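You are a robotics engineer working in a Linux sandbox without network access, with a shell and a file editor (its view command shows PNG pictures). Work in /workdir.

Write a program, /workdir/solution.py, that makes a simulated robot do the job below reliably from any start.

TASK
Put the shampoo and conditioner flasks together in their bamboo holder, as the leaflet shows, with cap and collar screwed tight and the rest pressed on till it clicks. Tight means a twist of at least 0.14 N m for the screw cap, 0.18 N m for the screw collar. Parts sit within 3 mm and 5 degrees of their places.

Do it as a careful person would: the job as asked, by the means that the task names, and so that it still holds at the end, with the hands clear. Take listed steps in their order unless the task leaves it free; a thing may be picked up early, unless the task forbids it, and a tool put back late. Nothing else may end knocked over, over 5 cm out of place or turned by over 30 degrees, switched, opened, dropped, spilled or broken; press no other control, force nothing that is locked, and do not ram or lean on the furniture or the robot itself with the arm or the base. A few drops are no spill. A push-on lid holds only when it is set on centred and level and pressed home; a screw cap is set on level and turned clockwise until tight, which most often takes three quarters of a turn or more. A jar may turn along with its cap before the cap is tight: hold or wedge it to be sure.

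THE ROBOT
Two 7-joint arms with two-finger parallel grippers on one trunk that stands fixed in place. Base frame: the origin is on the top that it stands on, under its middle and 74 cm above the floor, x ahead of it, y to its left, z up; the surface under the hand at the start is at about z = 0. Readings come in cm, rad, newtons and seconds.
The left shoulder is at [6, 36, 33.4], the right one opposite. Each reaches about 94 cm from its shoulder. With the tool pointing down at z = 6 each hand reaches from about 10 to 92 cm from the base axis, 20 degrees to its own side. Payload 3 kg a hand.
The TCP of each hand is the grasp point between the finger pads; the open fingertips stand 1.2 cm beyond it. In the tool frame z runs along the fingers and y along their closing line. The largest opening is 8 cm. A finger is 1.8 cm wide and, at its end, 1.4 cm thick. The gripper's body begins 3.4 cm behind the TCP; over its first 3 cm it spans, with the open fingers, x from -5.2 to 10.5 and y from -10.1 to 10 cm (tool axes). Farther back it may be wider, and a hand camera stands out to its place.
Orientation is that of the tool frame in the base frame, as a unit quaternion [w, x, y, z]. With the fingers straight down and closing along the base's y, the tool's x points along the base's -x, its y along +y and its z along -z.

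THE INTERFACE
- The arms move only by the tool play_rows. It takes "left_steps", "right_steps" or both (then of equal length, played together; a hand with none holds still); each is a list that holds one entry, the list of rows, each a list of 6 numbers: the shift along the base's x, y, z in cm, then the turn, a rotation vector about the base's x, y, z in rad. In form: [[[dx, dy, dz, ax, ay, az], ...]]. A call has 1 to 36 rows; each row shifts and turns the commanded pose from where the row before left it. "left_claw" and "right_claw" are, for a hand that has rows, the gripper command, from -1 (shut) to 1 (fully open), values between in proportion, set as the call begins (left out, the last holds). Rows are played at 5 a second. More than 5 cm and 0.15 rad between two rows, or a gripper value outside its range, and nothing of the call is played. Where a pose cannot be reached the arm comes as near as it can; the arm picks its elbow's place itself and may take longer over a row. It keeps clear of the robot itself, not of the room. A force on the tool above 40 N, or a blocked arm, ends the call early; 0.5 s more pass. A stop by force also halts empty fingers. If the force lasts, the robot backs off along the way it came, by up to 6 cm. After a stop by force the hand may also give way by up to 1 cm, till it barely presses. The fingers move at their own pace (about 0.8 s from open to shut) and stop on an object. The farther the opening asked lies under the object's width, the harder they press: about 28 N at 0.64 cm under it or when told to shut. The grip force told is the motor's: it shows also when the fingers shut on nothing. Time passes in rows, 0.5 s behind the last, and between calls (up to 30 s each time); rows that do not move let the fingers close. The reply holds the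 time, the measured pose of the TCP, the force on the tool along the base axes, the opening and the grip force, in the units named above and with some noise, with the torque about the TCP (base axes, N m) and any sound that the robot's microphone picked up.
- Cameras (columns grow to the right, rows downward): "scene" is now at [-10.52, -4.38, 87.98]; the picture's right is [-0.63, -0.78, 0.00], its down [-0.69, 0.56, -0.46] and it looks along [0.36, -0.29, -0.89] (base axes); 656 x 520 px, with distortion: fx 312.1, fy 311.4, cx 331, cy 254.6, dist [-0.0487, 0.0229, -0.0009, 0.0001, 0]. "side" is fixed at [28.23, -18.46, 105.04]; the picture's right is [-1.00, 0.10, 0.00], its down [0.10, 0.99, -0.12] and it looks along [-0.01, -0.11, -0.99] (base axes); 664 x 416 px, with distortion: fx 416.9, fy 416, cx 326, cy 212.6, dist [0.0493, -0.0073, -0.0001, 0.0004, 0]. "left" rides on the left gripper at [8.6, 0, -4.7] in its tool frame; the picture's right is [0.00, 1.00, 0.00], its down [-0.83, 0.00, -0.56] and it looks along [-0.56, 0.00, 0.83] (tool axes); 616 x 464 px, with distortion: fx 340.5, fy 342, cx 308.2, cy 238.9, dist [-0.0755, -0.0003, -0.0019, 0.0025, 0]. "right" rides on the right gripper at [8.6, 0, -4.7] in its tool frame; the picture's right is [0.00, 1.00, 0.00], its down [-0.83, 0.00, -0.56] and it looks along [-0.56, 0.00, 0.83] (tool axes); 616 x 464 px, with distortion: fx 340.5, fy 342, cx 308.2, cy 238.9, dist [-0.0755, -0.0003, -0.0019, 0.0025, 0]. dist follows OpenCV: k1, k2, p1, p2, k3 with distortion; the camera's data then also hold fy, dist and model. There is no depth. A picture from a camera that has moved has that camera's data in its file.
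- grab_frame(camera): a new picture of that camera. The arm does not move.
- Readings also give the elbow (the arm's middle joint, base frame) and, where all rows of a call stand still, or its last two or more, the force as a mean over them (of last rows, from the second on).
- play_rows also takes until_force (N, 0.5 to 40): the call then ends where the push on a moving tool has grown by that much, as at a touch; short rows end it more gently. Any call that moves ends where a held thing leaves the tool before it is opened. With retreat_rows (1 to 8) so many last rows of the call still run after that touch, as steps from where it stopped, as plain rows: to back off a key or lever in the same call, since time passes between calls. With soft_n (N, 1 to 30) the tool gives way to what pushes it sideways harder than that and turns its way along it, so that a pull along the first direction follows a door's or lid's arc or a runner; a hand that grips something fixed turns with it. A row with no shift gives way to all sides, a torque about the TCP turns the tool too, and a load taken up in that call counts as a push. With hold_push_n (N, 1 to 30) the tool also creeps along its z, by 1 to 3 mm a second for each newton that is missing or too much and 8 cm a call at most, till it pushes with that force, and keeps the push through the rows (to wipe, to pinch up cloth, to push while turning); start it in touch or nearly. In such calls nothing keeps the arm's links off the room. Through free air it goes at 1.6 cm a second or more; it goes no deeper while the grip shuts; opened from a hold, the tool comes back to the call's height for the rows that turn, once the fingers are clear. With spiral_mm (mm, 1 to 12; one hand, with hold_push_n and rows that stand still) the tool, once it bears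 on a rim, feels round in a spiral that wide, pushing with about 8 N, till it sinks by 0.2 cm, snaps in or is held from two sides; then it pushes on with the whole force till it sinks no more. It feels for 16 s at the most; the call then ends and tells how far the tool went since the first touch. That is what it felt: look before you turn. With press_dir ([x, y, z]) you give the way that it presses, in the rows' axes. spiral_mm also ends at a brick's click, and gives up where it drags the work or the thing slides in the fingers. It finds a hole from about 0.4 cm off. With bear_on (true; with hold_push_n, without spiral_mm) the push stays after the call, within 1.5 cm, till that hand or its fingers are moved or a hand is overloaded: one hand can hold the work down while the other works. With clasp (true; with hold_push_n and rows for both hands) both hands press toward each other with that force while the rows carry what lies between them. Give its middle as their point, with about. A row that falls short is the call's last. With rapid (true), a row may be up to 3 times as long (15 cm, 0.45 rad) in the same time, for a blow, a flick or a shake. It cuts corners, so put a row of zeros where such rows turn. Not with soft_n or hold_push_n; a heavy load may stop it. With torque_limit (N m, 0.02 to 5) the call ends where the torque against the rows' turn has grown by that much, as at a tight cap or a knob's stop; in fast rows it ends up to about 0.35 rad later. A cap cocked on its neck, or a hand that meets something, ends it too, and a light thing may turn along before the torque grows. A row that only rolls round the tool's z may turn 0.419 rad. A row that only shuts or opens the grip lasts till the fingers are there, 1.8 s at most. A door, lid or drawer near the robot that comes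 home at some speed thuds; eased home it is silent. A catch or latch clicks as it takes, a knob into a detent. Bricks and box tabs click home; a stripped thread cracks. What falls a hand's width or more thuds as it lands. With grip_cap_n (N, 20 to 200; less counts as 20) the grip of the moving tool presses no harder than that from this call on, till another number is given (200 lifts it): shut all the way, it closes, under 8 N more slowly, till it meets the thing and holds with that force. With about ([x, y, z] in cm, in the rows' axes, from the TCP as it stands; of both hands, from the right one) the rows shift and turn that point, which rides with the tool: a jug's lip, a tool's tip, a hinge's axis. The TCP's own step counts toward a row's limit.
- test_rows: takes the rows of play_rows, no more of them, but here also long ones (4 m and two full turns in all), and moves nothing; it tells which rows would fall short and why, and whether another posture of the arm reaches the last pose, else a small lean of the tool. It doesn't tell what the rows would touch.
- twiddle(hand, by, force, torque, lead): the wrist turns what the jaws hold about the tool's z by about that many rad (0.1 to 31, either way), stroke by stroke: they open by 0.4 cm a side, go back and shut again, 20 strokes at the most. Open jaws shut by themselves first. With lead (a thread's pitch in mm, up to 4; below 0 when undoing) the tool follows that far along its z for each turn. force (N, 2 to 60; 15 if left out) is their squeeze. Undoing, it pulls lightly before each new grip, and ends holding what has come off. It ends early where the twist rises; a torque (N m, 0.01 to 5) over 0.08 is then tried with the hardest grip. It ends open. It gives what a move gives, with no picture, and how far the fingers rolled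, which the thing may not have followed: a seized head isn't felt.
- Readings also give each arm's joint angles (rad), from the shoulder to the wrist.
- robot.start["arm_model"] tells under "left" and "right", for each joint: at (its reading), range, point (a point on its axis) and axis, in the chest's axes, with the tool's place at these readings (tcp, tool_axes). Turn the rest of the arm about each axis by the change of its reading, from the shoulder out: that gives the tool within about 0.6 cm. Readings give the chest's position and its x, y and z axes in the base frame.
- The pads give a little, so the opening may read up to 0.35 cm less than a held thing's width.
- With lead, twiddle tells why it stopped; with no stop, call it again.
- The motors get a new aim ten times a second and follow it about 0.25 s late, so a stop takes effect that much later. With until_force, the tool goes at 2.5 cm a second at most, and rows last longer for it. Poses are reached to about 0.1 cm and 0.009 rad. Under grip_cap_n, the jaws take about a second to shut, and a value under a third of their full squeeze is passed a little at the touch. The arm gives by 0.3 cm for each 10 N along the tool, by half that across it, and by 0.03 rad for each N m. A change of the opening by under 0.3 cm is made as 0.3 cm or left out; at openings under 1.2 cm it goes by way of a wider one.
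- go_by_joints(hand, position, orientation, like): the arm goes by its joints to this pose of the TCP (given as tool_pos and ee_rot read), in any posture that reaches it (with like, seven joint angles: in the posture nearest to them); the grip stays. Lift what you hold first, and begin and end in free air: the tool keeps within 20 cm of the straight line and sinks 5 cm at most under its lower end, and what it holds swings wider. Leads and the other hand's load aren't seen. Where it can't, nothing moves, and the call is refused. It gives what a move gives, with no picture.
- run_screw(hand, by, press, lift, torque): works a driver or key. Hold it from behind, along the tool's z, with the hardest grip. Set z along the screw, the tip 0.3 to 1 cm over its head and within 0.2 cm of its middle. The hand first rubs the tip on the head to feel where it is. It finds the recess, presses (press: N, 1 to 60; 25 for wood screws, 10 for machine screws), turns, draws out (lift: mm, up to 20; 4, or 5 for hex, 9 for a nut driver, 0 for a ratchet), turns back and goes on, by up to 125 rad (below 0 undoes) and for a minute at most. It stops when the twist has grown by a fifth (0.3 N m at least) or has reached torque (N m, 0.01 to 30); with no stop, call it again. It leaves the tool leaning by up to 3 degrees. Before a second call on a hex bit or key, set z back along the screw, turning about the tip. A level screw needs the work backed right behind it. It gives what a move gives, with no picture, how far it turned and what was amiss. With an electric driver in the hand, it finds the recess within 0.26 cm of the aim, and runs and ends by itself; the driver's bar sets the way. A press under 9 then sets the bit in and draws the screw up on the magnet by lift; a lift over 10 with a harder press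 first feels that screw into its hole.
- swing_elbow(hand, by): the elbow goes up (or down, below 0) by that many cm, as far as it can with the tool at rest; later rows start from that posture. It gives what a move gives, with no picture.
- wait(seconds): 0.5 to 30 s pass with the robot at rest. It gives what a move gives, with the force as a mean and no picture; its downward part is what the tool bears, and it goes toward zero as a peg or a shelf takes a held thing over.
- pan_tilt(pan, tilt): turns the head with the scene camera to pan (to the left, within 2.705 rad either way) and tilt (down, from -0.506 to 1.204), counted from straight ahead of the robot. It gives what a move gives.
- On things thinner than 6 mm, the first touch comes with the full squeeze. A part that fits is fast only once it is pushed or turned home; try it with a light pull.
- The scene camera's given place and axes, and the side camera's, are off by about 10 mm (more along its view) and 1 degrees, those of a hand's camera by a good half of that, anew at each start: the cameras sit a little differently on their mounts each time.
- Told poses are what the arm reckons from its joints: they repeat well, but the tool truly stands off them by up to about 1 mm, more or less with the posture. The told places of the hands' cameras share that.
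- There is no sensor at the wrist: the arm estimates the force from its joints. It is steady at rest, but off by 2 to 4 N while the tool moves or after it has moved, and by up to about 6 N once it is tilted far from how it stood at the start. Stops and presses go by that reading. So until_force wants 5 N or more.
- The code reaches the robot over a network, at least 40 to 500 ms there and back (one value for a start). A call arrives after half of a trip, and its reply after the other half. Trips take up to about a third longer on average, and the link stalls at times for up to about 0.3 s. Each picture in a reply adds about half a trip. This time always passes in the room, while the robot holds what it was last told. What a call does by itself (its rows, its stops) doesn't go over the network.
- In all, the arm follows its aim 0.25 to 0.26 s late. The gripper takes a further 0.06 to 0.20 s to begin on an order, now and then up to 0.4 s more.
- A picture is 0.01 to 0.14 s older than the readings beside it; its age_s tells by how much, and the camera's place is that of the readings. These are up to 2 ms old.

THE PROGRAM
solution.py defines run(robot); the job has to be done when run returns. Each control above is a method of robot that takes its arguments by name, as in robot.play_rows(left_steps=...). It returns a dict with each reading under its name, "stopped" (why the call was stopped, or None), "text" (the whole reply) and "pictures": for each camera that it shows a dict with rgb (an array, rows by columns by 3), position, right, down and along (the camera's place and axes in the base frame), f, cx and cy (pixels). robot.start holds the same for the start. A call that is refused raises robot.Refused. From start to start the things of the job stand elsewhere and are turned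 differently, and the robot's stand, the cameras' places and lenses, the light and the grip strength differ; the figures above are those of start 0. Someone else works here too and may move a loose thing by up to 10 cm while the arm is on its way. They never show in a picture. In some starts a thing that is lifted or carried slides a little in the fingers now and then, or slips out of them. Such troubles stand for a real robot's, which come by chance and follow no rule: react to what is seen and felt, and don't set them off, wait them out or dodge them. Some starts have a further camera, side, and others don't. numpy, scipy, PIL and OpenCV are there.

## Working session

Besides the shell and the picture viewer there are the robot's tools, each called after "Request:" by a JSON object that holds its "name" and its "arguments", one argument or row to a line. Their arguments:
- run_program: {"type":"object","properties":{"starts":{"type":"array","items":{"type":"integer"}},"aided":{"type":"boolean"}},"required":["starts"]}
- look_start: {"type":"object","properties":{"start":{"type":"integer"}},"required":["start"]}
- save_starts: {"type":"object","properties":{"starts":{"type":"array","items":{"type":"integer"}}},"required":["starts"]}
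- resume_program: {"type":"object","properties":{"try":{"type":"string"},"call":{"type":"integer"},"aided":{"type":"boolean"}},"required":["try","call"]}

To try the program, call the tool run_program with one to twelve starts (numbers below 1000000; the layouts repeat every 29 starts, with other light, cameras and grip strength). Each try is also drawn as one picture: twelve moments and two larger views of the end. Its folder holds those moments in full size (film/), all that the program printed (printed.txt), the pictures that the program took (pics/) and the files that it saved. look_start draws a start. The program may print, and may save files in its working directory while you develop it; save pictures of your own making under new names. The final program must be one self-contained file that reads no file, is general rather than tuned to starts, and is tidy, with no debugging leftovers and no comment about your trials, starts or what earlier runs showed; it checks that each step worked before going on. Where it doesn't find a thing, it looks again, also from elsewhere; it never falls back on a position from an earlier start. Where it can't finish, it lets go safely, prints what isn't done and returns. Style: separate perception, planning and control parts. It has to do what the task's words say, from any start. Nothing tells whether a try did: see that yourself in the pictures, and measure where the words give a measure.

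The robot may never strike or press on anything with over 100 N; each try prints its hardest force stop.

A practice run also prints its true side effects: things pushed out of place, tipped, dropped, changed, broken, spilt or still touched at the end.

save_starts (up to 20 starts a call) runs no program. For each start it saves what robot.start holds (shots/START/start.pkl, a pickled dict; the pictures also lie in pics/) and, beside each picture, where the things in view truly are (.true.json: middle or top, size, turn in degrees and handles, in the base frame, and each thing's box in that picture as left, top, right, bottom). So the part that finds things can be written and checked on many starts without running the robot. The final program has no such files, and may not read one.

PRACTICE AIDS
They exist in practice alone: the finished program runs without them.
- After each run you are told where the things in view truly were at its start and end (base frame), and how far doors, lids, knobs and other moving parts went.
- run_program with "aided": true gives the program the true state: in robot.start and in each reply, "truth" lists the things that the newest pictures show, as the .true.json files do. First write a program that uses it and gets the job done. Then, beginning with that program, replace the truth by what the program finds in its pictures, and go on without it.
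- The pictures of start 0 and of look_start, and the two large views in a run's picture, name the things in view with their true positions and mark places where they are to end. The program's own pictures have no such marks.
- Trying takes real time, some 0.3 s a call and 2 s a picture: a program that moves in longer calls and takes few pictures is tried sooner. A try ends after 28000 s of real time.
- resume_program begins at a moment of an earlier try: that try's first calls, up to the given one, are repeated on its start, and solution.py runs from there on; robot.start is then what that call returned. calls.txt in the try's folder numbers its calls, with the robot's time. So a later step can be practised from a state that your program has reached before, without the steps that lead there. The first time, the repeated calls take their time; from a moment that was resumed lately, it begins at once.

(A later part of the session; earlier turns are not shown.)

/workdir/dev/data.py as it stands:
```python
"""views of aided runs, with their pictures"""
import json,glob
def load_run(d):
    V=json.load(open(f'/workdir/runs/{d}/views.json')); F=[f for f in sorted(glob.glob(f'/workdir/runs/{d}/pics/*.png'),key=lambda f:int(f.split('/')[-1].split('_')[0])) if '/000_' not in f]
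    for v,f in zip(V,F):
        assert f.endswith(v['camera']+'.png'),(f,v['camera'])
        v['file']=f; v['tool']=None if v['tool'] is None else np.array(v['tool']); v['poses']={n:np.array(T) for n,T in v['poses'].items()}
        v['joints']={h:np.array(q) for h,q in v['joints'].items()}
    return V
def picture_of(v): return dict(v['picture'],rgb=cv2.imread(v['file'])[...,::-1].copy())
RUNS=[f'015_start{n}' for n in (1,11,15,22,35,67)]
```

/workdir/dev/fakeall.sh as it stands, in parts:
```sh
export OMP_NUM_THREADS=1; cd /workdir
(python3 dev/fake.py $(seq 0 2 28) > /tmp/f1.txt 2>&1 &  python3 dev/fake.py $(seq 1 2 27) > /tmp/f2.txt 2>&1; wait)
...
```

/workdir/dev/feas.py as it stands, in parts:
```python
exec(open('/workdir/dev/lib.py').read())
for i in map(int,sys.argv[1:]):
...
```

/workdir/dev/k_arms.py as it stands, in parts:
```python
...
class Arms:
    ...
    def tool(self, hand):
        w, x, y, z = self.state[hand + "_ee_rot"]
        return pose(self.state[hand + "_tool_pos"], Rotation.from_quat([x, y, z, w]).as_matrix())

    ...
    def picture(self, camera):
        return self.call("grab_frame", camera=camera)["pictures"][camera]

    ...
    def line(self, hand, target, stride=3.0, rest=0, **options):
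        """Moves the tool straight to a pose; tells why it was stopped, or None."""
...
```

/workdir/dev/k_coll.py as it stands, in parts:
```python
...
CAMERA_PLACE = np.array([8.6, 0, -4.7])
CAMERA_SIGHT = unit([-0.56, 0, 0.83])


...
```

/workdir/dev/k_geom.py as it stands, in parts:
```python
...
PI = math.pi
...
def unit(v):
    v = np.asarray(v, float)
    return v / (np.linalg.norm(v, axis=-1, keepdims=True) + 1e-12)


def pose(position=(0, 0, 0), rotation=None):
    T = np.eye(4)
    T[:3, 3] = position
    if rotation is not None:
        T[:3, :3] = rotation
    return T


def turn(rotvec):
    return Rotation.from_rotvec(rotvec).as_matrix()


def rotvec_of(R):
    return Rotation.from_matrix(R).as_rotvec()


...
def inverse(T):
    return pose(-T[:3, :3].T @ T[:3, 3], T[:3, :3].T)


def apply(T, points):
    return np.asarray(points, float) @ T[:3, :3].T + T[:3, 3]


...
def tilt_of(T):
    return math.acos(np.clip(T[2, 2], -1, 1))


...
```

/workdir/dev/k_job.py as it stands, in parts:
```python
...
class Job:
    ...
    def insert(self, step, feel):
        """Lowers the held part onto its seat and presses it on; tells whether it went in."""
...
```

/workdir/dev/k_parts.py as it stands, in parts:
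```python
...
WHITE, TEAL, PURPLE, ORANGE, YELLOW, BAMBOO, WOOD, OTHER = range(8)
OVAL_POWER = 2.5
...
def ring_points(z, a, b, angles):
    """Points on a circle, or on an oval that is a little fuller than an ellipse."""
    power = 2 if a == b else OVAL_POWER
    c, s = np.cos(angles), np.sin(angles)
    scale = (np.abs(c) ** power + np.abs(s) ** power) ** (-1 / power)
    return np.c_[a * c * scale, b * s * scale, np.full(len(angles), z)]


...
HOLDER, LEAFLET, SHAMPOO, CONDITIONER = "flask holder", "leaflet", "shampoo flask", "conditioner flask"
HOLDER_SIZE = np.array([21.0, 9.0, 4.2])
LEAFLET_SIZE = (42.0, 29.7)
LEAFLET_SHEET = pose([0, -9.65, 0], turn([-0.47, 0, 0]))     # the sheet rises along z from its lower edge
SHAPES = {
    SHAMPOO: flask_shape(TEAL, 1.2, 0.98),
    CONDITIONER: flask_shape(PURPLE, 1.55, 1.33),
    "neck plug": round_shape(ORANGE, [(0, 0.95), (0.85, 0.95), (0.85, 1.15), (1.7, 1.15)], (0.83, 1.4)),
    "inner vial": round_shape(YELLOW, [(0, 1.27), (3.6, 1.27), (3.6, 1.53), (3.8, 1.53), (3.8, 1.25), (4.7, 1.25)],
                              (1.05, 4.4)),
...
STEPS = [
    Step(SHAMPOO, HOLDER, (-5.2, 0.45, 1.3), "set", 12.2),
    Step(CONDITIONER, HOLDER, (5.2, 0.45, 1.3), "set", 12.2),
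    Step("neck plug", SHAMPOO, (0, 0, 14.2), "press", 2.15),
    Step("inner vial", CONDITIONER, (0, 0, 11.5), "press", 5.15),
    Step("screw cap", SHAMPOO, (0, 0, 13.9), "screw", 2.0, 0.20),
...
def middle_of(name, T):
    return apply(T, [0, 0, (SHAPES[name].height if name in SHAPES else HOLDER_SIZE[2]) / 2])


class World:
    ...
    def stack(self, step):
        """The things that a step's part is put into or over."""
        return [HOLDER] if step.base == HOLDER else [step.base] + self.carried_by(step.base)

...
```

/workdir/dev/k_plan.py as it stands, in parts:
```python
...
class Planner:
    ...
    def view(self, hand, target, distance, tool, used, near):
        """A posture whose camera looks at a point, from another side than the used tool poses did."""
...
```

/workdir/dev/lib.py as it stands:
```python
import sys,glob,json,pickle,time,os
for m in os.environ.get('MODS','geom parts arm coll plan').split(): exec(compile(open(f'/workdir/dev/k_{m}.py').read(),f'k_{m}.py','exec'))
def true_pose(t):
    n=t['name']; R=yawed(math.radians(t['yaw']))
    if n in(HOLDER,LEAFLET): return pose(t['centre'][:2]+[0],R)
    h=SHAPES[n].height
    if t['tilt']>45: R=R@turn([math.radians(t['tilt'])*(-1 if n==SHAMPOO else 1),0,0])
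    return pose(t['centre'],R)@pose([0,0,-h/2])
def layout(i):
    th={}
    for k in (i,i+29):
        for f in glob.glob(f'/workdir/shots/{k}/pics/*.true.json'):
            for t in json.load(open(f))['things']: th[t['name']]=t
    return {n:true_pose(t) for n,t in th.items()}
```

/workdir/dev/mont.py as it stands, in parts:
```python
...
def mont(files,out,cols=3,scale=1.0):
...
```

```bash
cd /workdir; cat > dev/k_model.py <<'E'


# --------------------------------------------------------------------------
# Perception: how the things look
# --------------------------------------------------------------------------

GRAIN = 0.35        # size of a model's patches
ANGLES = np.arange(48) * PI / 24

Patches = namedtuple("Patches", "points normals colours areas")
Edges = namedtuple("Edges", "points spans normals colours sharp")   # normals, colours: of the left and right patch


def joined(records):
    return type(records[0])(*map(np.concatenate, zip(*records)))


def selected(record, index):
    return type(record)(*(field[index] for field in record))


def mesh(rings, colours, grain=GRAIN, paint=None):
    """Patches and edges of the surface between closed rings of points, with one colour from each ring to the next."""
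    rows, tints = [], []
    for low, high, colour in zip(rings, rings[1:], colours):
        count = math.ceil(np.linalg.norm(high - low, axis=1).max() / grain)
        rows += [low + (high - low) * k / count for k in range(count)]
        tints += [colour] * count
    grid = np.array(rows + [rings[-1]])
    onward = np.roll(grid, -1, 1)
    normals = np.cross(onward[1:] - grid[:-1], grid[1:] - onward[:-1]) / 2
    points = (grid[1:] + grid[:-1] + onward[1:] + onward[:-1]) / 4
    colours = np.repeat(tints, grid.shape[1]).reshape(points.shape[:2])
    painted = colours if paint is None else paint(points, colours)
    areas, normals = np.linalg.norm(normals, axis=-1), unit(normals)

    def edges(start, end, sides, tinted):
        sharp = ((sides(normals)[..., 0, :] * sides(normals)[..., 1, :]).sum(-1) < 0.87) | (tinted & (np.ptp(sides(painted), axis=2) > 0))
        return Edges(((start + end) / 2).reshape(-1, 3), (end - start).reshape(-1, 3), sides(normals).reshape(-1, 2, 3),
                     sides(painted).reshape(-1, 2), sharp.ravel())

    round_about = edges(grid[1:-1], onward[1:-1], lambda a: np.stack([a[1:], a[:-1]], 2), paint is None)
    upward = edges(grid[:-1], grid[1:], lambda a: np.stack([np.roll(a, 1, 1), a], 2), True)
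    return Patches(points.reshape(-1, 3), normals.reshape(-1, 3), painted.ravel(), areas.ravel()), joined([round_about, upward])


def oblong(length, width, z, count, middle=(0, 0)):
    """A ring of points round a rectangle, with count of them on each side."""
    corners = np.array([(1, -1), (1, 1), (-1, 1), (-1, -1), (1, -1)]) * [length / 2, width / 2] + middle
    flat = np.vstack([np.linspace(a, b, count, endpoint=False) for a, b in zip(corners, corners[1:])])
    return np.c_[flat, np.full(len(flat), z)]


def within_oval(points, a, b, power=OVAL_POWER):
    return np.abs(points[..., 0] / np.maximum(a, 1e-3)) ** power + np.abs(points[..., 1] / np.maximum(b, 1e-3)) ** power < 1


class Model:
    """A thing's surface. contains(points, margin) tells which points lie within it."""

    def __init__(self, meshes, contains, keep=lambda points: np.ones(len(points), bool)):
        self.contains, self.edges = contains, joined([edges for _, edges in meshes])
        patches = joined([selected(meshes[0][0], keep(meshes[0][0].points))] + [patches for patches, _ in meshes[1:]])
        marks = (np.arange(500) + np.random.default_rng(0).random(500)) / 500 * patches.areas.sum()
        self.patches = selected(patches, np.searchsorted(np.cumsum(patches.areas), marks))
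        self.middle = (patches.points.min(0) + patches.points.max(0)) / 2
        self.radius = np.linalg.norm(patches.points - self.middle, axis=1).max() + GRAIN

    def hides(self, T, eye, points, margin):
        """Which points the thing, at pose T and grown by a margin, hides from the eye."""
        eye, points = apply(inverse(T), eye), apply(inverse(T), points)
        rays = unit(eye - points)
        nearest = ((self.middle - points) * rays).sum(1)
        half = np.sqrt(np.maximum(0, (self.radius + margin) ** 2 + nearest ** 2 - ((self.middle - points) ** 2).sum(1)))
        first, last = np.maximum(0.08, nearest - half), np.minimum(nearest + half, np.linalg.norm(eye - points, axis=1))
        hidden = last > first
        if hidden.any():
            steps = first[hidden, None] + (last - first)[hidden, None] * np.linspace(0, 1, 28) ** 1.5
            hidden[hidden] = self.contains(points[hidden, None] + steps[..., None] * rays[hidden, None], margin).any(1)
        return hidden


def part_model(shape):
    top, foot, (z, a, b) = shape.top_bore, shape.foot_bore, shape.rings[:, :3].T
    below = [(foot[2], 0, 0), (foot[2], *foot[:2]), (0, *foot[:2])] if foot else [(0, 0, 0)]
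    above = [(z[-1], *top[:2]), (z[-1] - top[2], *top[:2]), (z[-1] - top[2], 0, 0)] if top else [(z[-1], 0, 0)]
    profile = below + list(shape.rings[:, :3]) + above
    colours = [shape.rings[0, 3]] * len(below) + list(shape.rings[:, 3]) + [shape.rings[-1, 3]] * len(above)

    def label(points, colours):
        return np.where(np.abs(points[..., 1]) < shape.label_gap, WHITE, colours)

    def contains(points, margin):
        height, power = points[..., 2], 2 if shape.round else OVAL_POWER
        inside = within_oval(points, np.interp(height, z, a) + margin, np.interp(height, z, b) + margin, power)
        inside &= (height > -margin) & (height < z[-1] + margin)
        for bore, depth in ((top, z[-1] - height), (foot, height)):
            if bore:
                inside &= ~((depth < bore[2] - margin) & within_oval(points, bore[0] - margin, bore[1] - margin, power))
        return inside

    rings = [ring_points(*ring, ANGLES) for ring in profile]
    return Model([mesh(rings, np.array(colours, int), paint=label if shape.label_gap else None)], contains)


def holder_model():
    length, width, height = HOLDER_SIZE
    meshes = [mesh([oblong(length * k, width * k, z, 24) for k, z in ((0, 0), (1, 0), (1, height), (0, height))], [OTHER, OTHER, BAMBOO], 0.7)]
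    pockets = [np.array(step.seat) for step in STEPS if step.base == HOLDER]
    for (x, y, floor), colour in zip(pockets, (TEAL, PURPLE)):
        rings = ((height, 3.6, 2.35), (height, 3.45, 2.2), (height - 0.2, 3.25, 2.0), (floor, 3.25, 2.0), (floor, 0, 0))
        meshes.append(mesh([ring_points(*ring, ANGLES) + (x, y, 0) for ring in rings], [BAMBOO, BAMBOO, OTHER, OTHER], 0.7))
        rings = [oblong(*size, height, 10, (x, -3.35)) for size in ((7.4, 1.5), (7.2, 1.3), (0, 0))]
        meshes.append(mesh(rings, [BAMBOO, colour], 0.7))

    def in_pocket(points, margin):
        return np.any([within_oval(points - pocket, 3.35 - margin, 2.1 - margin) & (points[..., 2] > pocket[2] + margin)
                       for pocket in pockets], 0)

    def contains(points, margin):
        return (np.abs(points - [0, 0, height / 2]) < HOLDER_SIZE / 2 + margin).all(-1) & ~in_pocket(points, margin)

    def bare(points):
        labelled = (np.abs(np.abs(points[:, 0]) - pockets[1][0]) < 3.7) & (np.abs(points[:, 1] + 3.35) < 0.75)
        return (points[:, 2] > 0) & ~in_pocket(points, -0.25) & ~labelled

    return Model(meshes, contains, bare)


def leaflet_model():
    width, height = LEAFLET_SIZE
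    face = LEAFLET_SHEET @ pose([0, 0, height / 2], turn([PI / 2, 0, 0]))
    rings = [apply(face, oblong(width * k, height * k, z, 30)) for k, z in ((0, -0.01), (1, 0), (0, 0.01))]
    ridge = apply(LEAFLET_SHEET, [0, 0, height])

    def contains(points, margin):
        spread = (ridge[1] - LEAFLET_SHEET[1, 3]) * (1 - points[..., 2] / ridge[2])
        return (np.abs(points[..., 0]) < width / 2 + margin) & (np.abs(points[..., 1] - ridge[1]) < spread + margin)

    return Model([mesh(rings, [OTHER, WHITE], 2.0)], contains)


MODELS = {HOLDER: holder_model(), LEAFLET: leaflet_model(), **{name: part_model(shape) for name, shape in SHAPES.items()}}
E
cat > dev/k_view.py <<'E'


# --------------------------------------------------------------------------
# Perception: one picture
# --------------------------------------------------------------------------

FINGER_PIECES = [((-1.0, 1.0), (-0.05, 1.45), (-1.3, 1.25), 0.0), ((-1.05, 1.05), (0.4, 1.75), (-4.5, -0.5), -0.42)]
Outline = namedtuple("Outline", "points pixels normals lengths colours")    # colours: on the left and right; -1 is beyond the thing


class View:
    def __init__(self, camera, picture, joints, tool, opening):
        self.camera, self.tool, self.mount = camera, tool, np.eye(4)
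        self.lens = np.array([[picture["f"], 0, picture["cx"]], [0, picture.get("fy", picture["f"]), picture["cy"]], [0, 0, 1]])
        self.distortion = np.array(picture.get("dist", np.zeros(5)), float)
        axes = turn(rotvec_of(np.c_[picture["right"], picture["down"], picture["along"]]))
        self.told = pose(picture["position"] if tool is None else tool[:3, 3] + axes @ CAMERA_AXES.T @ CAMERA_PLACE, axes)
        self.image = cv2.GaussianBlur(picture["rgb"].astype(np.float32), (0, 0), 0.7)
        self.size = np.array(self.image.shape[1::-1])
        self.opening, self.joints = opening, joints
        self.odds = None
        self.set_mount(np.eye(4))

    def set_mount(self, mount):
        self.frame = self.told @ mount
        self.eye, self.blind = self.frame[:3, 3], np.zeros(self.size[::-1], np.uint8)
        if self.tool is not None:
            for side in (-1, 1):
                for *sides, slant in FINGER_PIECES:
                    x, y, z = np.array(np.meshgrid(*sides)).reshape(3, -1)
                    self.fill(self.blind, apply(self.tool, np.c_[x, side * (self.opening / 2 + y + slant * (z - z.max())), z]))

    def fill(self, mask, points):
        cv2.fillConvexPoly(mask, cv2.convexHull(self.project(points).round().astype(np.int32)), 1)

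    def project(self, points):
        """Pixels of points; those behind or far beside the camera land outside the picture."""
        local = (points - self.eye) @ self.frame[:3, :3]
        x, y = (local[..., i] / np.maximum(local[..., 2], np.hypot(local[..., 0], local[..., 1]) / 1.8 + 1e-6) for i in (0, 1))
        k1, k2, p1, p2, k3 = self.distortion
        r = x * x + y * y
        radial = 1 + r * (k1 + r * (k2 + r * k3))
        u, v = x * radial + 2 * p1 * x * y + p2 * (r + 2 * x * x), y * radial + 2 * p2 * x * y + p1 * (r + 2 * y * y)
        return np.stack([u, v], -1) * np.diag(self.lens)[:2] + self.lens[:2, 2]

    def rays(self, pixels):
        flat = cv2.undistortPoints(np.array(pixels, float).reshape(-1, 1, 2), self.lens, self.distortion)[:, 0]
        return unit(np.c_[flat, np.ones(len(flat))]) @ self.frame[:3, :3].T

    def lookup(self, layer, pixels, *channel):
        u, v = (np.clip(pixels[..., i].round().astype(int), 0, self.size[i] - 1) for i in (0, 1))
        return layer[(v, u, *channel)]

    def shows(self, points, things={}, margin=0.1):
        """Which points lie in the picture and are not hidden by the robot or by things (name: pose)."""
        pixels = self.project(points)
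        shown = ((pixels > 3) & (pixels < self.size - 4)).all(1) & (self.lookup(self.blind, pixels) == 0)
        for name, T in things.items():
            shown[shown] = ~MODELS[name].hides(T, self.eye, points[shown], margin)
        return shown

    def outline(self, name, T, others):
        """The visible pieces of a thing's contours and creases."""
        model = MODELS[name]
        sight = unit(apply(inverse(T), self.eye) - model.edges.points)
        facing = np.einsum("nsi,ni->ns", model.edges.normals, sight) > 0
        wanted = (facing[:, 0] != facing[:, 1]) | (facing[:, 0] & model.edges.sharp)
        edges, colours = selected(model.edges, wanted), np.where(facing, model.edges.colours, -1)[wanted]
        points, spans = apply(T, edges.points), edges.spans @ T[:3, :3].T
        along = self.project(points + spans / 2) - self.project(points - spans / 2)
        shown = self.shows(points, others)
        shown[shown] = ~model.hides(T, self.eye, points[shown], -0.03)
        outline = Outline(points, self.project(points), unit(along[:, ::-1] * [-1, 1]), np.linalg.norm(along, axis=1), colours)
        return selected(outline, shown & (outline.lengths > 0.3))
E
cat >> dev/k_coll.py <<'E'
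E
python3 - <<'E'
import re
s=open('/workdir/dev/k_coll.py').read()
s=s.replace("CAMERA_SIGHT = unit([-0.56, 0, 0.83])\n","CAMERA_SIGHT = unit([-0.562, 0, 0.827])\nCAMERA_AXES = np.c_[[0, 1, 0], np.cross(CAMERA_SIGHT, [0, 1, 0]), CAMERA_SIGHT]\n")
open('/workdir/dev/k_coll.py','w').write(s)
E
cat > dev/vis.py <<'E'
import os; os.environ.setdefault('OMP_NUM_THREADS','1'); os.environ.setdefault('MODS','geom parts arm coll model view see plan')
exec(open('/workdir/dev/lib.py').read()); exec(open('/workdir/dev/data.py').read())
sys.path.insert(0,'/workdir/dev'); from mont import mont
np.set_printoptions(suppress=True,linewidth=170,precision=3)
TINT=np.array([(255,255,255),(255,255,0),(255,0,255),(0,140,255),(0,255,255),(120,220,220),(0,60,120),(128,128,128),(0,255,0)])
def overlay(view,poses,s=1,gamma=.7,sides=False,box=None,text=''):
    im=(255*(view.image[...,::-1]/255)**gamma).astype(np.uint8); im=cv2.resize(im,None,fx=s,fy=s,interpolation=cv2.INTER_CUBIC)
    b=cv2.resize(view.blind,None,fx=s,fy=s,interpolation=cv2.INTER_NEAREST); im[cv2.Canny(b*255,1,1)>0]=(0,0,255)
    for n,T in poses.items():
        o=view.outline(n,T,{m:X for m,X in poses.items() if m!=n})
        for p,nn,l,c in zip(o.pixels,o.normals,o.lengths,o.colours):
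            t=np.array([nn[1],-nn[0]])*l*.25; P=lambda q:tuple((((q+.5)*s-.5)*16).astype(int).tolist())
            cv2.line(im,P(p-t),P(p+t),(0,255,0),1,cv2.LINE_AA,4)
            if sides:
                for k,sg in((0,-2),(1,2)):
                    if c[k]>=0: cv2.circle(im,P(p+sg*nn),12,TINT[c[k]].tolist(),-1,8,4)
    if box is not None: im=im[box[1]*s:box[3]*s,box[0]*s:box[2]*s].copy()
    cv2.putText(im,text,(4,16),0,.5,(0,255,255),1)
    return im
def make_view(v): return View(v['camera'],picture_of(v),v['joints'],v['tool'],v['opening'])
E
touch dev/k_see.py
python3 - <<'E'
import time; t=time.time()
exec(open('/workdir/dev/vis.py').read()); print(time.time()-t,{n:len(m.edges.points) for n,m in MODELS.items()})
V=load_run(RUNS[0]); ims=[]
for i in (1,4,6,43):
    v=V[i]; w=make_view(v); t=time.time(); ims.append(overlay(w,v['poses'],2 if i else 1,sides=True)); print(time.time()-t)
mont(ims,'/tmp/m1.png',2,.8)
E
```

```text
0.5644855499267578 {'flask holder': 10832, 'leaflet': 6120, 'shampoo flask': 7152, 'conditioner flask': 7152, 'neck plug': 1680, 'inner vial': 3696, 'screw cap': 2256, 'nozzle insert': 1392, 'screw collar': 2160, 'oval compartment': 4752, 'tall flask top': 5520, 'short flask top': 3216}
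0.01696944236755371
0.06734776496887207
0.05164766311645508
0.05773591995239258
```

View /tmp/m1.png

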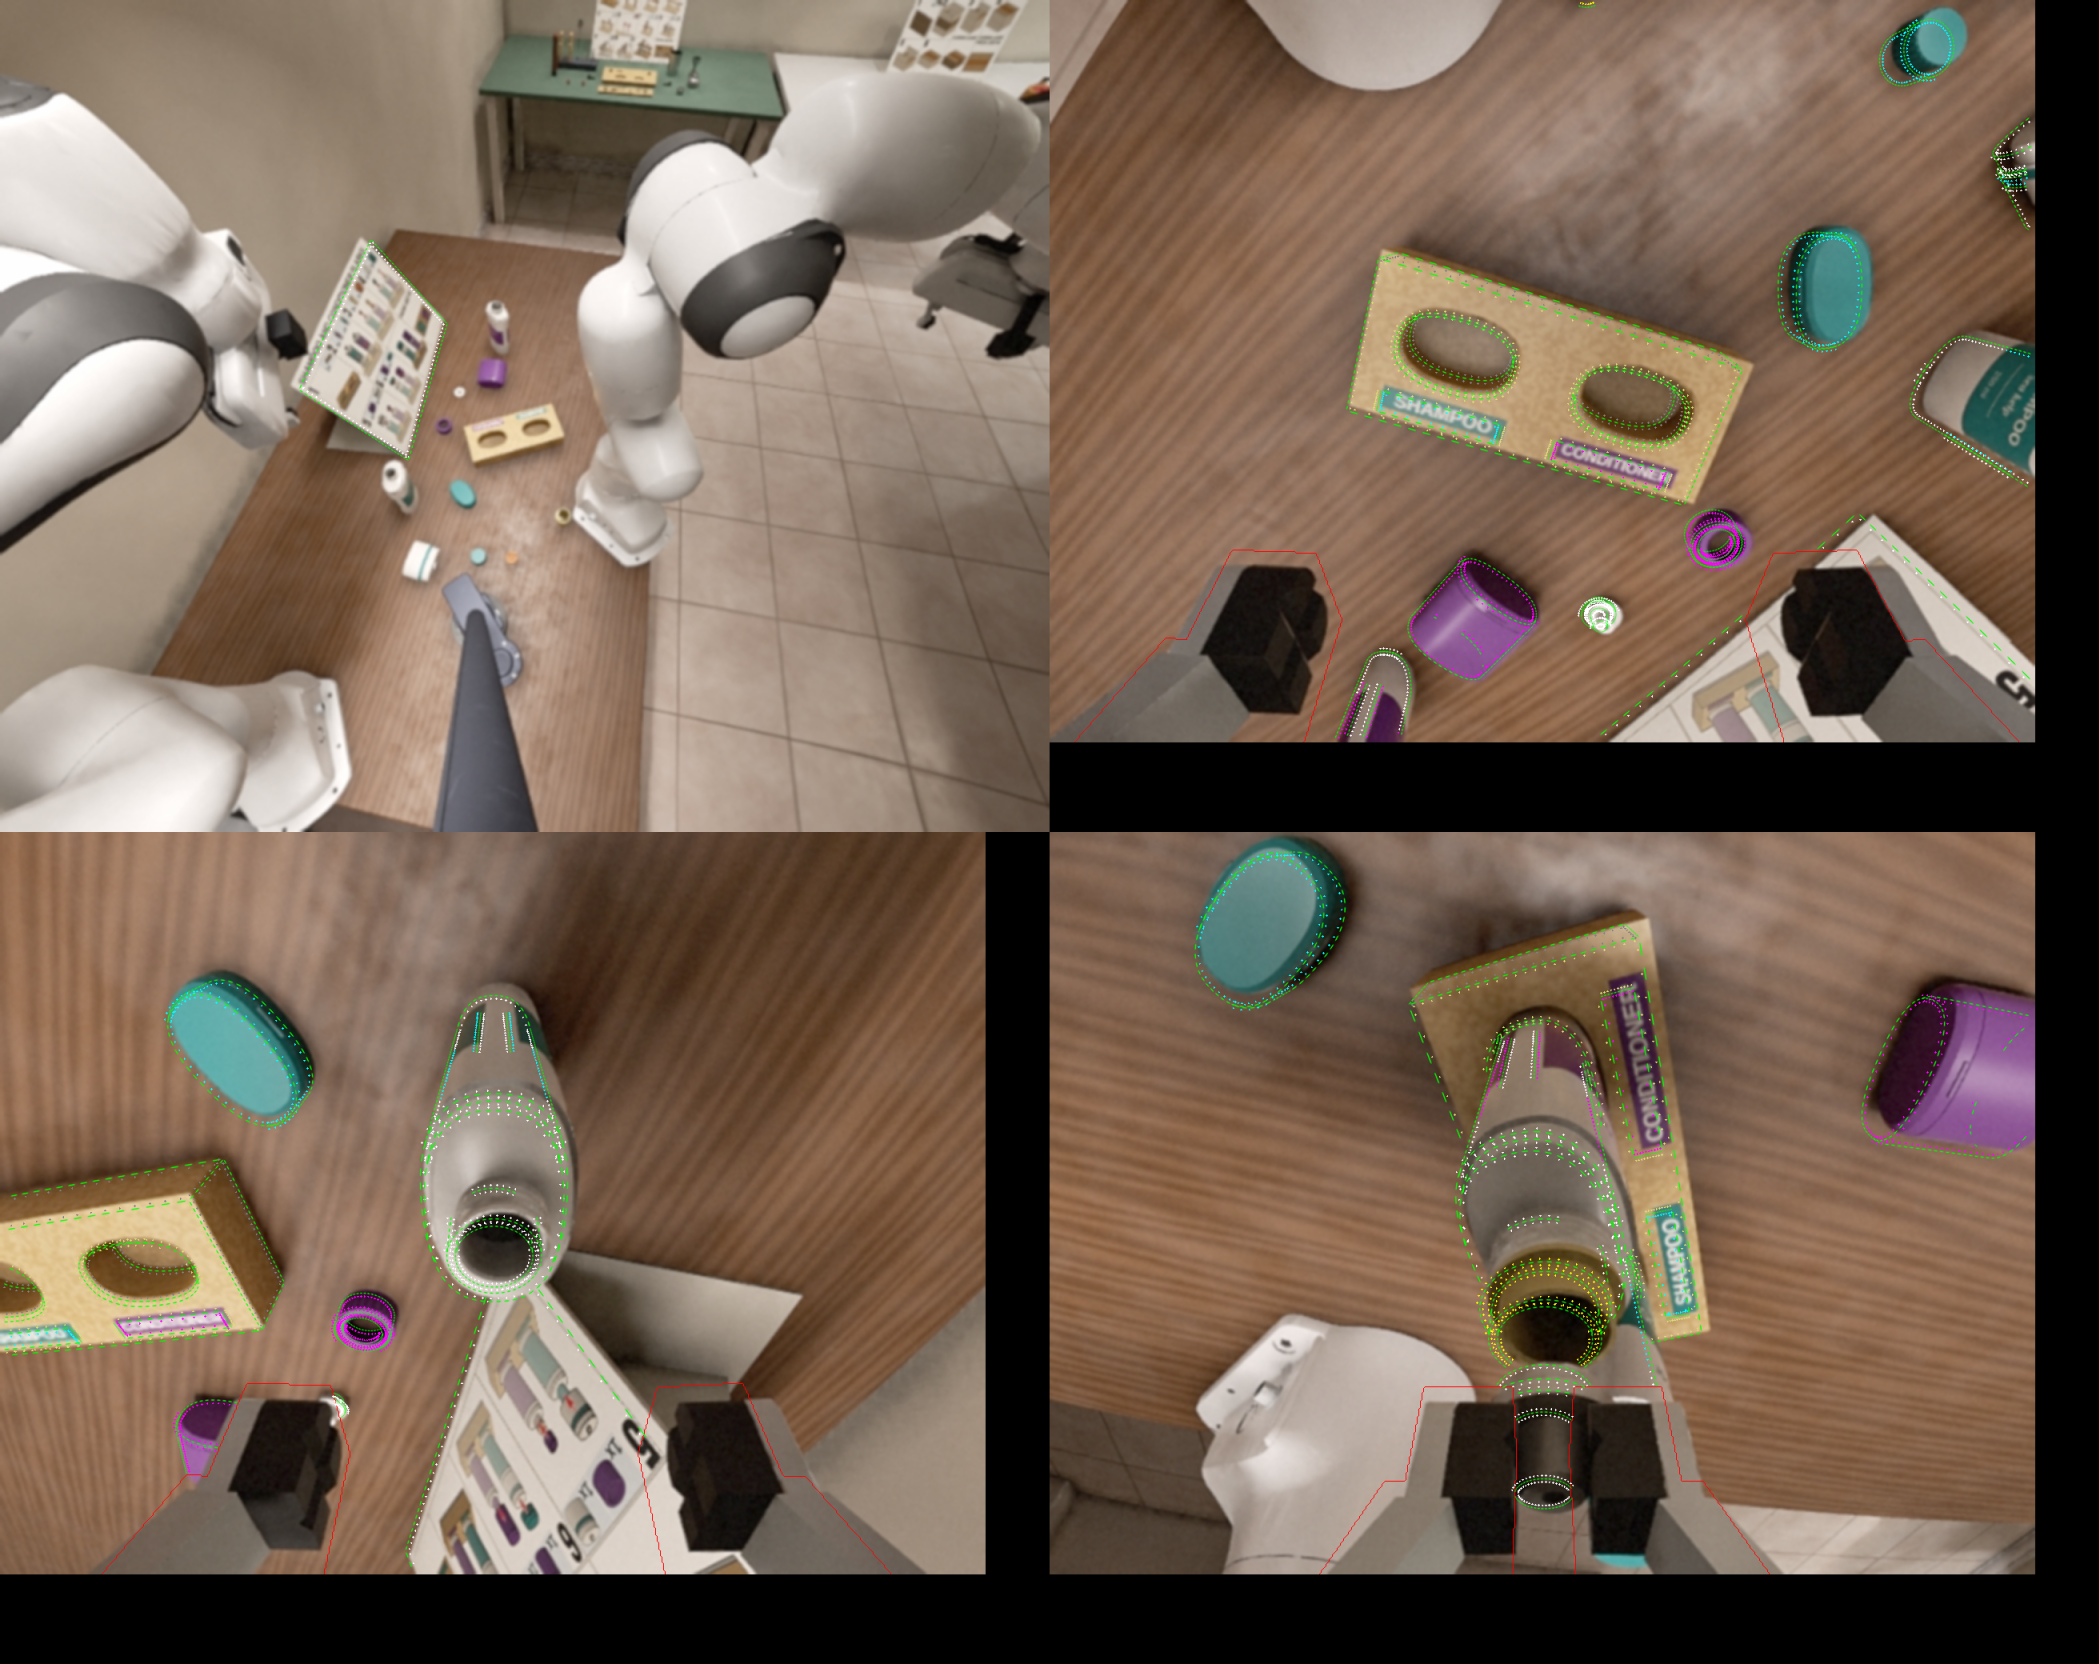

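```bash
cd /workdir; python3 - <<'E'
s=open('dev/k_model.py').read()
s=s.replace("below = [(foot[2], 0, 0), (foot[2], *foot[:2]), (0, *foot[:2])] if foot","below = [(foot[2], *foot[:2]), (0, *foot[:2])] if foot")
s=s.replace("above = [(z[-1], *top[:2]), (z[-1] - top[2], *top[:2]), (z[-1] - top[2], 0, 0)] if top","above = [(z[-1], *top[:2]), (z[-1] - top[2], *top[:2])] if top")
open('dev/k_model.py','w').write(s)
s=open('dev/k_view.py').read()
s=s.replace("FINGER_PIECES = [((-1.0, 1.0), (-0.05, 1.45), (-1.3, 1.25), 0.0), ((-1.05, 1.05), (0.4, 1.75), (-4.5, -0.5), -0.42)]","FINGER_PIECES = [((-0.95, 0.95), (0, 1.45), (-1.0, 1.2), 0.0), ((-1.0, 1.0), (0.7, 1.7), (-4.5, -0.4), -0.5)]")
s+='''
    def evidence(self, outline, reach):
        """For each piece of an outline and each step across it, how much the picture there looks like that edge."""
        steps = np.arange(-reach - 2, reach + 3)
        pixels = outline.pixels[:, None] + steps[:, None] * outline.normals[:, None]
        sideways = (outline.normals[:, ::-1] * [1, -1] * np.minimum(outline.lengths / 3, 2)[:, None])[:, None]
        rgb = np.mean([cv2.remap(self.image, (pixels + k * sideways).astype(np.float32), None, cv2.INTER_LINEAR,
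                                 borderMode=cv2.BORDER_REPLICATE) for k in (-1, 0, 1)], 0)
        change, level = rgb[:, 3:-1] - rgb[:, 1:-3], cv2.blur(rgb, (9, 1), borderType=cv2.BORDER_REPLICATE)[:, 2:-2] + DARK
        brighter = (change * unit(level)).sum(-1)
        contrast = np.sqrt(brighter ** 2 + 9 * np.maximum(0, (change ** 2).sum(-1) - brighter ** 2)) / np.linalg.norm(level, axis=-1)
        likeness = contrast / (contrast + 0.25)
        if self.odds is not None:
            pass
        return contrast, likeness * (self.lookup(self.blind, pixels[:, 2:-2]) == 0)

    def slopes(self, outline, pivot):
        """How far each piece moves across itself, in pixels, for a shift and for a turn about the pivot."""
        gradient = np.stack([((self.project(outline.points + step) - outline.pixels) * outline.normals).sum(1)
                             for step in np.eye(3) / 100], 1) * 100
        return np.c_[gradient, np.cross(outline.points - pivot, gradient)]


DARK = 12
Trace = namedtuple("Trace", "slopes weights contrast likeness")


def blurred(table, width):
    return cv2.GaussianBlur(table.astype(np.float32), (0, 1), width, borderType=cv2.BORDER_REPLICATE)


def best_guess(trace, x):
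    """The parameters, among many tried, under which the most pieces lie on edges."""
    random, reach, best, spread = np.random.default_rng(0), trace.likeness.shape[1] // 2, x, 1.2
    rows = np.arange(len(trace.weights))
    for width in (reach / 6, reach / 10, 0.8):
        table = blurred(trace.likeness, max(width, 0.8)) * trace.weights[:, None]
        table = np.c_[table[:, 1:-1], table.mean(1)]
        tried = best + random.normal(0, spread, (400, len(x))) * (np.arange(400) > 0)[:, None]
        columns = np.round((tried - x) @ trace.slopes.T).astype(int) + reach - 1
        columns[(columns < 0) | (columns >= table.shape[1])] = -1
        best, spread = tried[(8 * table[rows, columns].sum(1) - (tried ** 2).sum(1) / 2).argmax()], spread / 2.5
    return best


def settled(trace, x, start):
    """Least squares on the edges that lie nearest to the pieces; x is where the trace was taken."""
    reach, rows = trace.likeness.shape[1] // 2, np.arange(len(trace.weights))
    before, here, after = trace.contrast[:, :-2], trace.contrast[:, 1:-1], trace.contrast[:, 2:]
    peaks = np.arange(1 - reach, reach) + np.clip((after - before) / (2 * np.maximum(2 * here - before - after, 1e-6)), -1, 1)
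    strength = np.where((here >= before) & (here >= after), trace.likeness[:, 1:-1], 0) ** 2
    for width in (2.0, 1.5, 1.0, 1.0):
        misses = peaks - (trace.slopes @ (start - x))[:, None]
        chances = strength * np.exp(-misses ** 2 / (2 * width ** 2))
        chosen = chances.argmax(1)
        weights = 4 * trace.weights * chances[rows, chosen] / (chances.sum(1) + 0.05) * np.sqrt(strength[rows, chosen])
        information = (trace.slopes.T * weights) @ trace.slopes + np.eye(len(x))
        start = start + np.linalg.solve(information, trace.slopes.T @ (weights * misses[rows, chosen]) - start)
    return start, information


def traced(view, group, others, reach, pivot):
    """The trace of things (name: pose) that move as one."""
    outline = joined([view.outline(name, T, {other: X for other, X in {**others, **group}.items() if other != name})
                      for name, T in group.items()])
    if len(outline.points) < 3:
        return None
    return Trace(view.slopes(outline, pivot), outline.lengths / 12, *view.evidence(outline, reach))


def twisted(twist, pivot):
    """The motion that shifts by twist[:3] and turns by twist[3:] about the pivot."""
    return pose(pivot + twist[:3], turn(twist[3:])) @ pose(-pivot)


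def fitted(view, group, others, pivot, freedom, searches=2):
    """The motion of a group that lays its outline on the picture. freedom: twists that are each one deviation."""
    x, information = np.zeros(len(freedom)), np.eye(len(freedom))
    for stage in range(searches + 2):
        motion = twisted(x @ freedom, pivot)
        scale = view.lens[0, 0] / np.linalg.norm(pivot - view.eye)
        reach = int(np.clip(2.5 * scale * np.abs(freedom[:, :3]).max() / (stage + 1), 6, 36)) if stage < searches else 5
        trace = traced(view, {name: motion @ T for name, T in group.items()}, others, reach, apply(motion, pivot))
        if trace is None:
            break
        trace = trace._replace(slopes=trace.slopes @ freedom.T)
        x, information = settled(trace, x, best_guess(trace, x) if stage < searches else x)
    return twisted(x @ freedom, pivot), information


def on_table(name, shift=0.5, spin=0.08):
    """The freedom of a thing that rests on the table."""
    return np.diag([shift, shift, 0, 0, 0, spin])[[0, 1, 5]]


def mount_fit(views, poses, mount):
    """The camera's place on its mount, and the things' poses, that fit several pictures best."""
    pivots = {name: middle_of(name, T) for name, T in poses.items()}
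    freedom, looseness, wobble = on_table(None), np.array([0.6] * 3 + [0.015] * 3), 0.04
    columns = {name: slice(6 + 3 * i, 9 + 3 * i) for i, name in enumerate(poses)}
    x = np.zeros(6 + 3 * len(poses) + 3 * len(views))
    for stage in range(6):
        now = {name: twisted(x[columns[name]] @ freedom, pivots[name]) @ T for name, T in poses.items()}
        traces, pulls = [], []
        for index, view in enumerate(views):
            own = slice(len(x) - 3 * index - 3, len(x) - 3 * index)
            view.set_mount(mount @ twisted(x[:6] * looseness, np.zeros(3)) @ pose(x[own] * wobble))
            for name, T in now.items():
                pivot = apply(T @ inverse(poses[name]), pivots[name])
                motion = fitted(view, {name: T}, {n: X for n, X in now.items() if n != name}, pivot, freedom, 2 - stage)[0] if stage < 2 else np.eye(4)
                trace = traced(view, {name: motion @ T}, now, 5, pivot)
                if trace is None:
                    continue
                shift, spin = trace.slopes[:, :3], trace.slopes[:, 3:] + np.cross(pivot - view.eye, trace.slopes[:, :3])
                slopes = np.zeros((len(shift), len(x)))
                slopes[:, :6] = -np.c_[shift @ view.frame[:3, :3], spin @ view.frame[:3, :3]] * looseness
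                slopes[:, own], slopes[:, columns[name]] = -shift @ view.frame[:3, :3] * wobble, trace.slopes @ freedom.T
                traces.append(trace._replace(slopes=slopes))
                pulls.append(trace.slopes @ np.r_[apply(motion, pivot) - pivot, rotvec_of(motion[:3, :3])])
        trace, pull = joined(traces), np.concatenate(pulls)
        if stage < 2:
            weights, step = trace.weights * trace.likeness[:, 4:7].max(1), np.zeros(len(x))
            for width in (10, 5, 3, 2):
                trust = weights / (1 + ((trace.slopes @ step - pull) / width) ** 2)
                step = np.linalg.solve((trace.slopes.T * trust) @ trace.slopes + np.eye(len(x)), trace.slopes.T @ (trust * pull) - x)
            x = x + step
        else:
            x, information = settled(trace, x, x)
    doubt = np.sqrt(np.diag(np.linalg.inv(information))[:6]) * looseness
    return mount @ twisted(x[:6] * looseness, np.zeros(3)), now, doubt, x[-3 * len(views):] * wobble
'''
open('dev/k_view.py','w').write(s)
E
cat > dev/t_cal.py <<'E'
exec(open('/workdir/dev/vis.py').read())
ims=[]; out={}
for d in RUNS:
    V=load_run(d)
    for v in V:
        for a in v['asked']:
            if a[0]=='calibrate':
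                R=[u for u in V if u['call'] in a[1]]; W=[make_view(u) for u in R]; t=time.time()
                poses={n:T for n,T in R[0]['poses'].items() if n!=LEAFLET and (n not in SHAPES or not SHAPES[n].round or tilt_of(T)<.1)}
                M,now,doubt,wob=mount_fit(W,poses,np.eye(4)); out[d,v['camera']]=M
                print(d,v['camera'],M[:3,3],rotvec_of(M[:3,:3]),'sd',doubt,'wob',abs(wob).max().round(2),round(time.time()-t,1))
                E=np.array([middle_of(n,now[n])-middle_of(n,poses[n]) for n in now])[:,:2]; print('    err',E.mean(0),abs(E-E.mean(0)).max(1).round(2))
                if len(ims)<4: ims+=[overlay(w,now,2) for w in W]
pickle.dump(out,open('/tmp/mounts.pkl','wb')); mont(ims,'/tmp/m1.png',2,.8)
E
python3 dev/t_cal.py
```

```text
015_start1 left [-0.22   0.586  0.607] [ 0.01  -0.004 -0.017] sd [0.072 0.039 0.024 0.001 0.002 0.005] wob 0.1 0.3
    err [0.014 0.039] [0.]
015_start1 right [-0.123  0.144 -0.555] [-0.002 -0.001  0.005] sd [0.024 0.024 0.023 0.    0.    0.001] wob 0.05 1.8
    err [-0.013 -0.015] [0.06 0.03 0.06 0.05 0.03 0.03 0.05 0.05 0.11 0.04 0.03]
015_start11 left [-0.316  0.003 -0.07 ] [ 0.004 -0.001 -0.002] sd [0.059 0.043 0.025 0.001 0.002 0.004] wob 0.04 0.3
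    err [0.093 0.038] [0.]
015_start11 right [ 0.397  0.094 -0.947] [-0.001  0.018 -0.004] sd [0.025 0.023 0.023 0.    0.    0.001] wob 0.02 1.7
    err [-0.058  0.11 ] [0.15 0.11 0.1  0.11 1.14 0.09 0.17 0.06 0.11 0.1  0.16]
015_start15 left [ 0.593  0.49  -0.508] [-0.     0.001 -0.002] sd [0.078 0.038 0.024 0.001 0.003 0.005] wob 0.04 0.3
    err [-0.118 -0.002] [0.]
015_start15 right [0.634 0.062 0.033] [-0.008  0.012 -0.017] sd [0.031 0.023 0.025 0.    0.001 0.001] wob 0.02 1.8
    err [-0.023 -0.044] [0.05 0.07 0.08 0.07 0.04 0.12 0.1  0.12 0.22 0.07 0.15]
015_start22 right [-0.199  0.5    0.073] [ 0.004 -0.009  0.015] sd [0.068 0.038 0.024 0.001 0.002 0.005] wob 0.07 0.3
    err [-0.002  0.035] [0.]
015_start22 left [-0.025  0.016 -0.016] [0.004 0.005 0.011] sd [0.023 0.022 0.023 0.    0.    0.001] wob 0.06 1.9
    err [-0.014  0.092] [0.03 0.06 0.09 0.05 0.04 0.1  0.11 0.15 0.1  0.07 0.05]
015_start35 left [0.175 0.202 0.348] [-0.004 -0.007  0.003] sd [0.066 0.042 0.024 0.001 0.002 0.005] wob 0.06 0.3
    err [-0.017 -0.013] [0.]
015_start35 right [-0.405  0.412 -0.057] [-0.003  0.012  0.014] sd [0.025 0.022 0.023 0.    0.    0.001] wob 0.03 1.7
    err [0.08  0.005] [0.03 0.01 0.12 0.06 0.11 0.07 0.16 0.13 0.06 0.05 0.05]
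015_start67 left [0.328 0.828 0.584] [-0.008 -0.008  0.012] sd [0.068 0.037 0.024 0.001 0.002 0.005] wob 0.05 0.3
    err [0.045 0.003] [0.]
```

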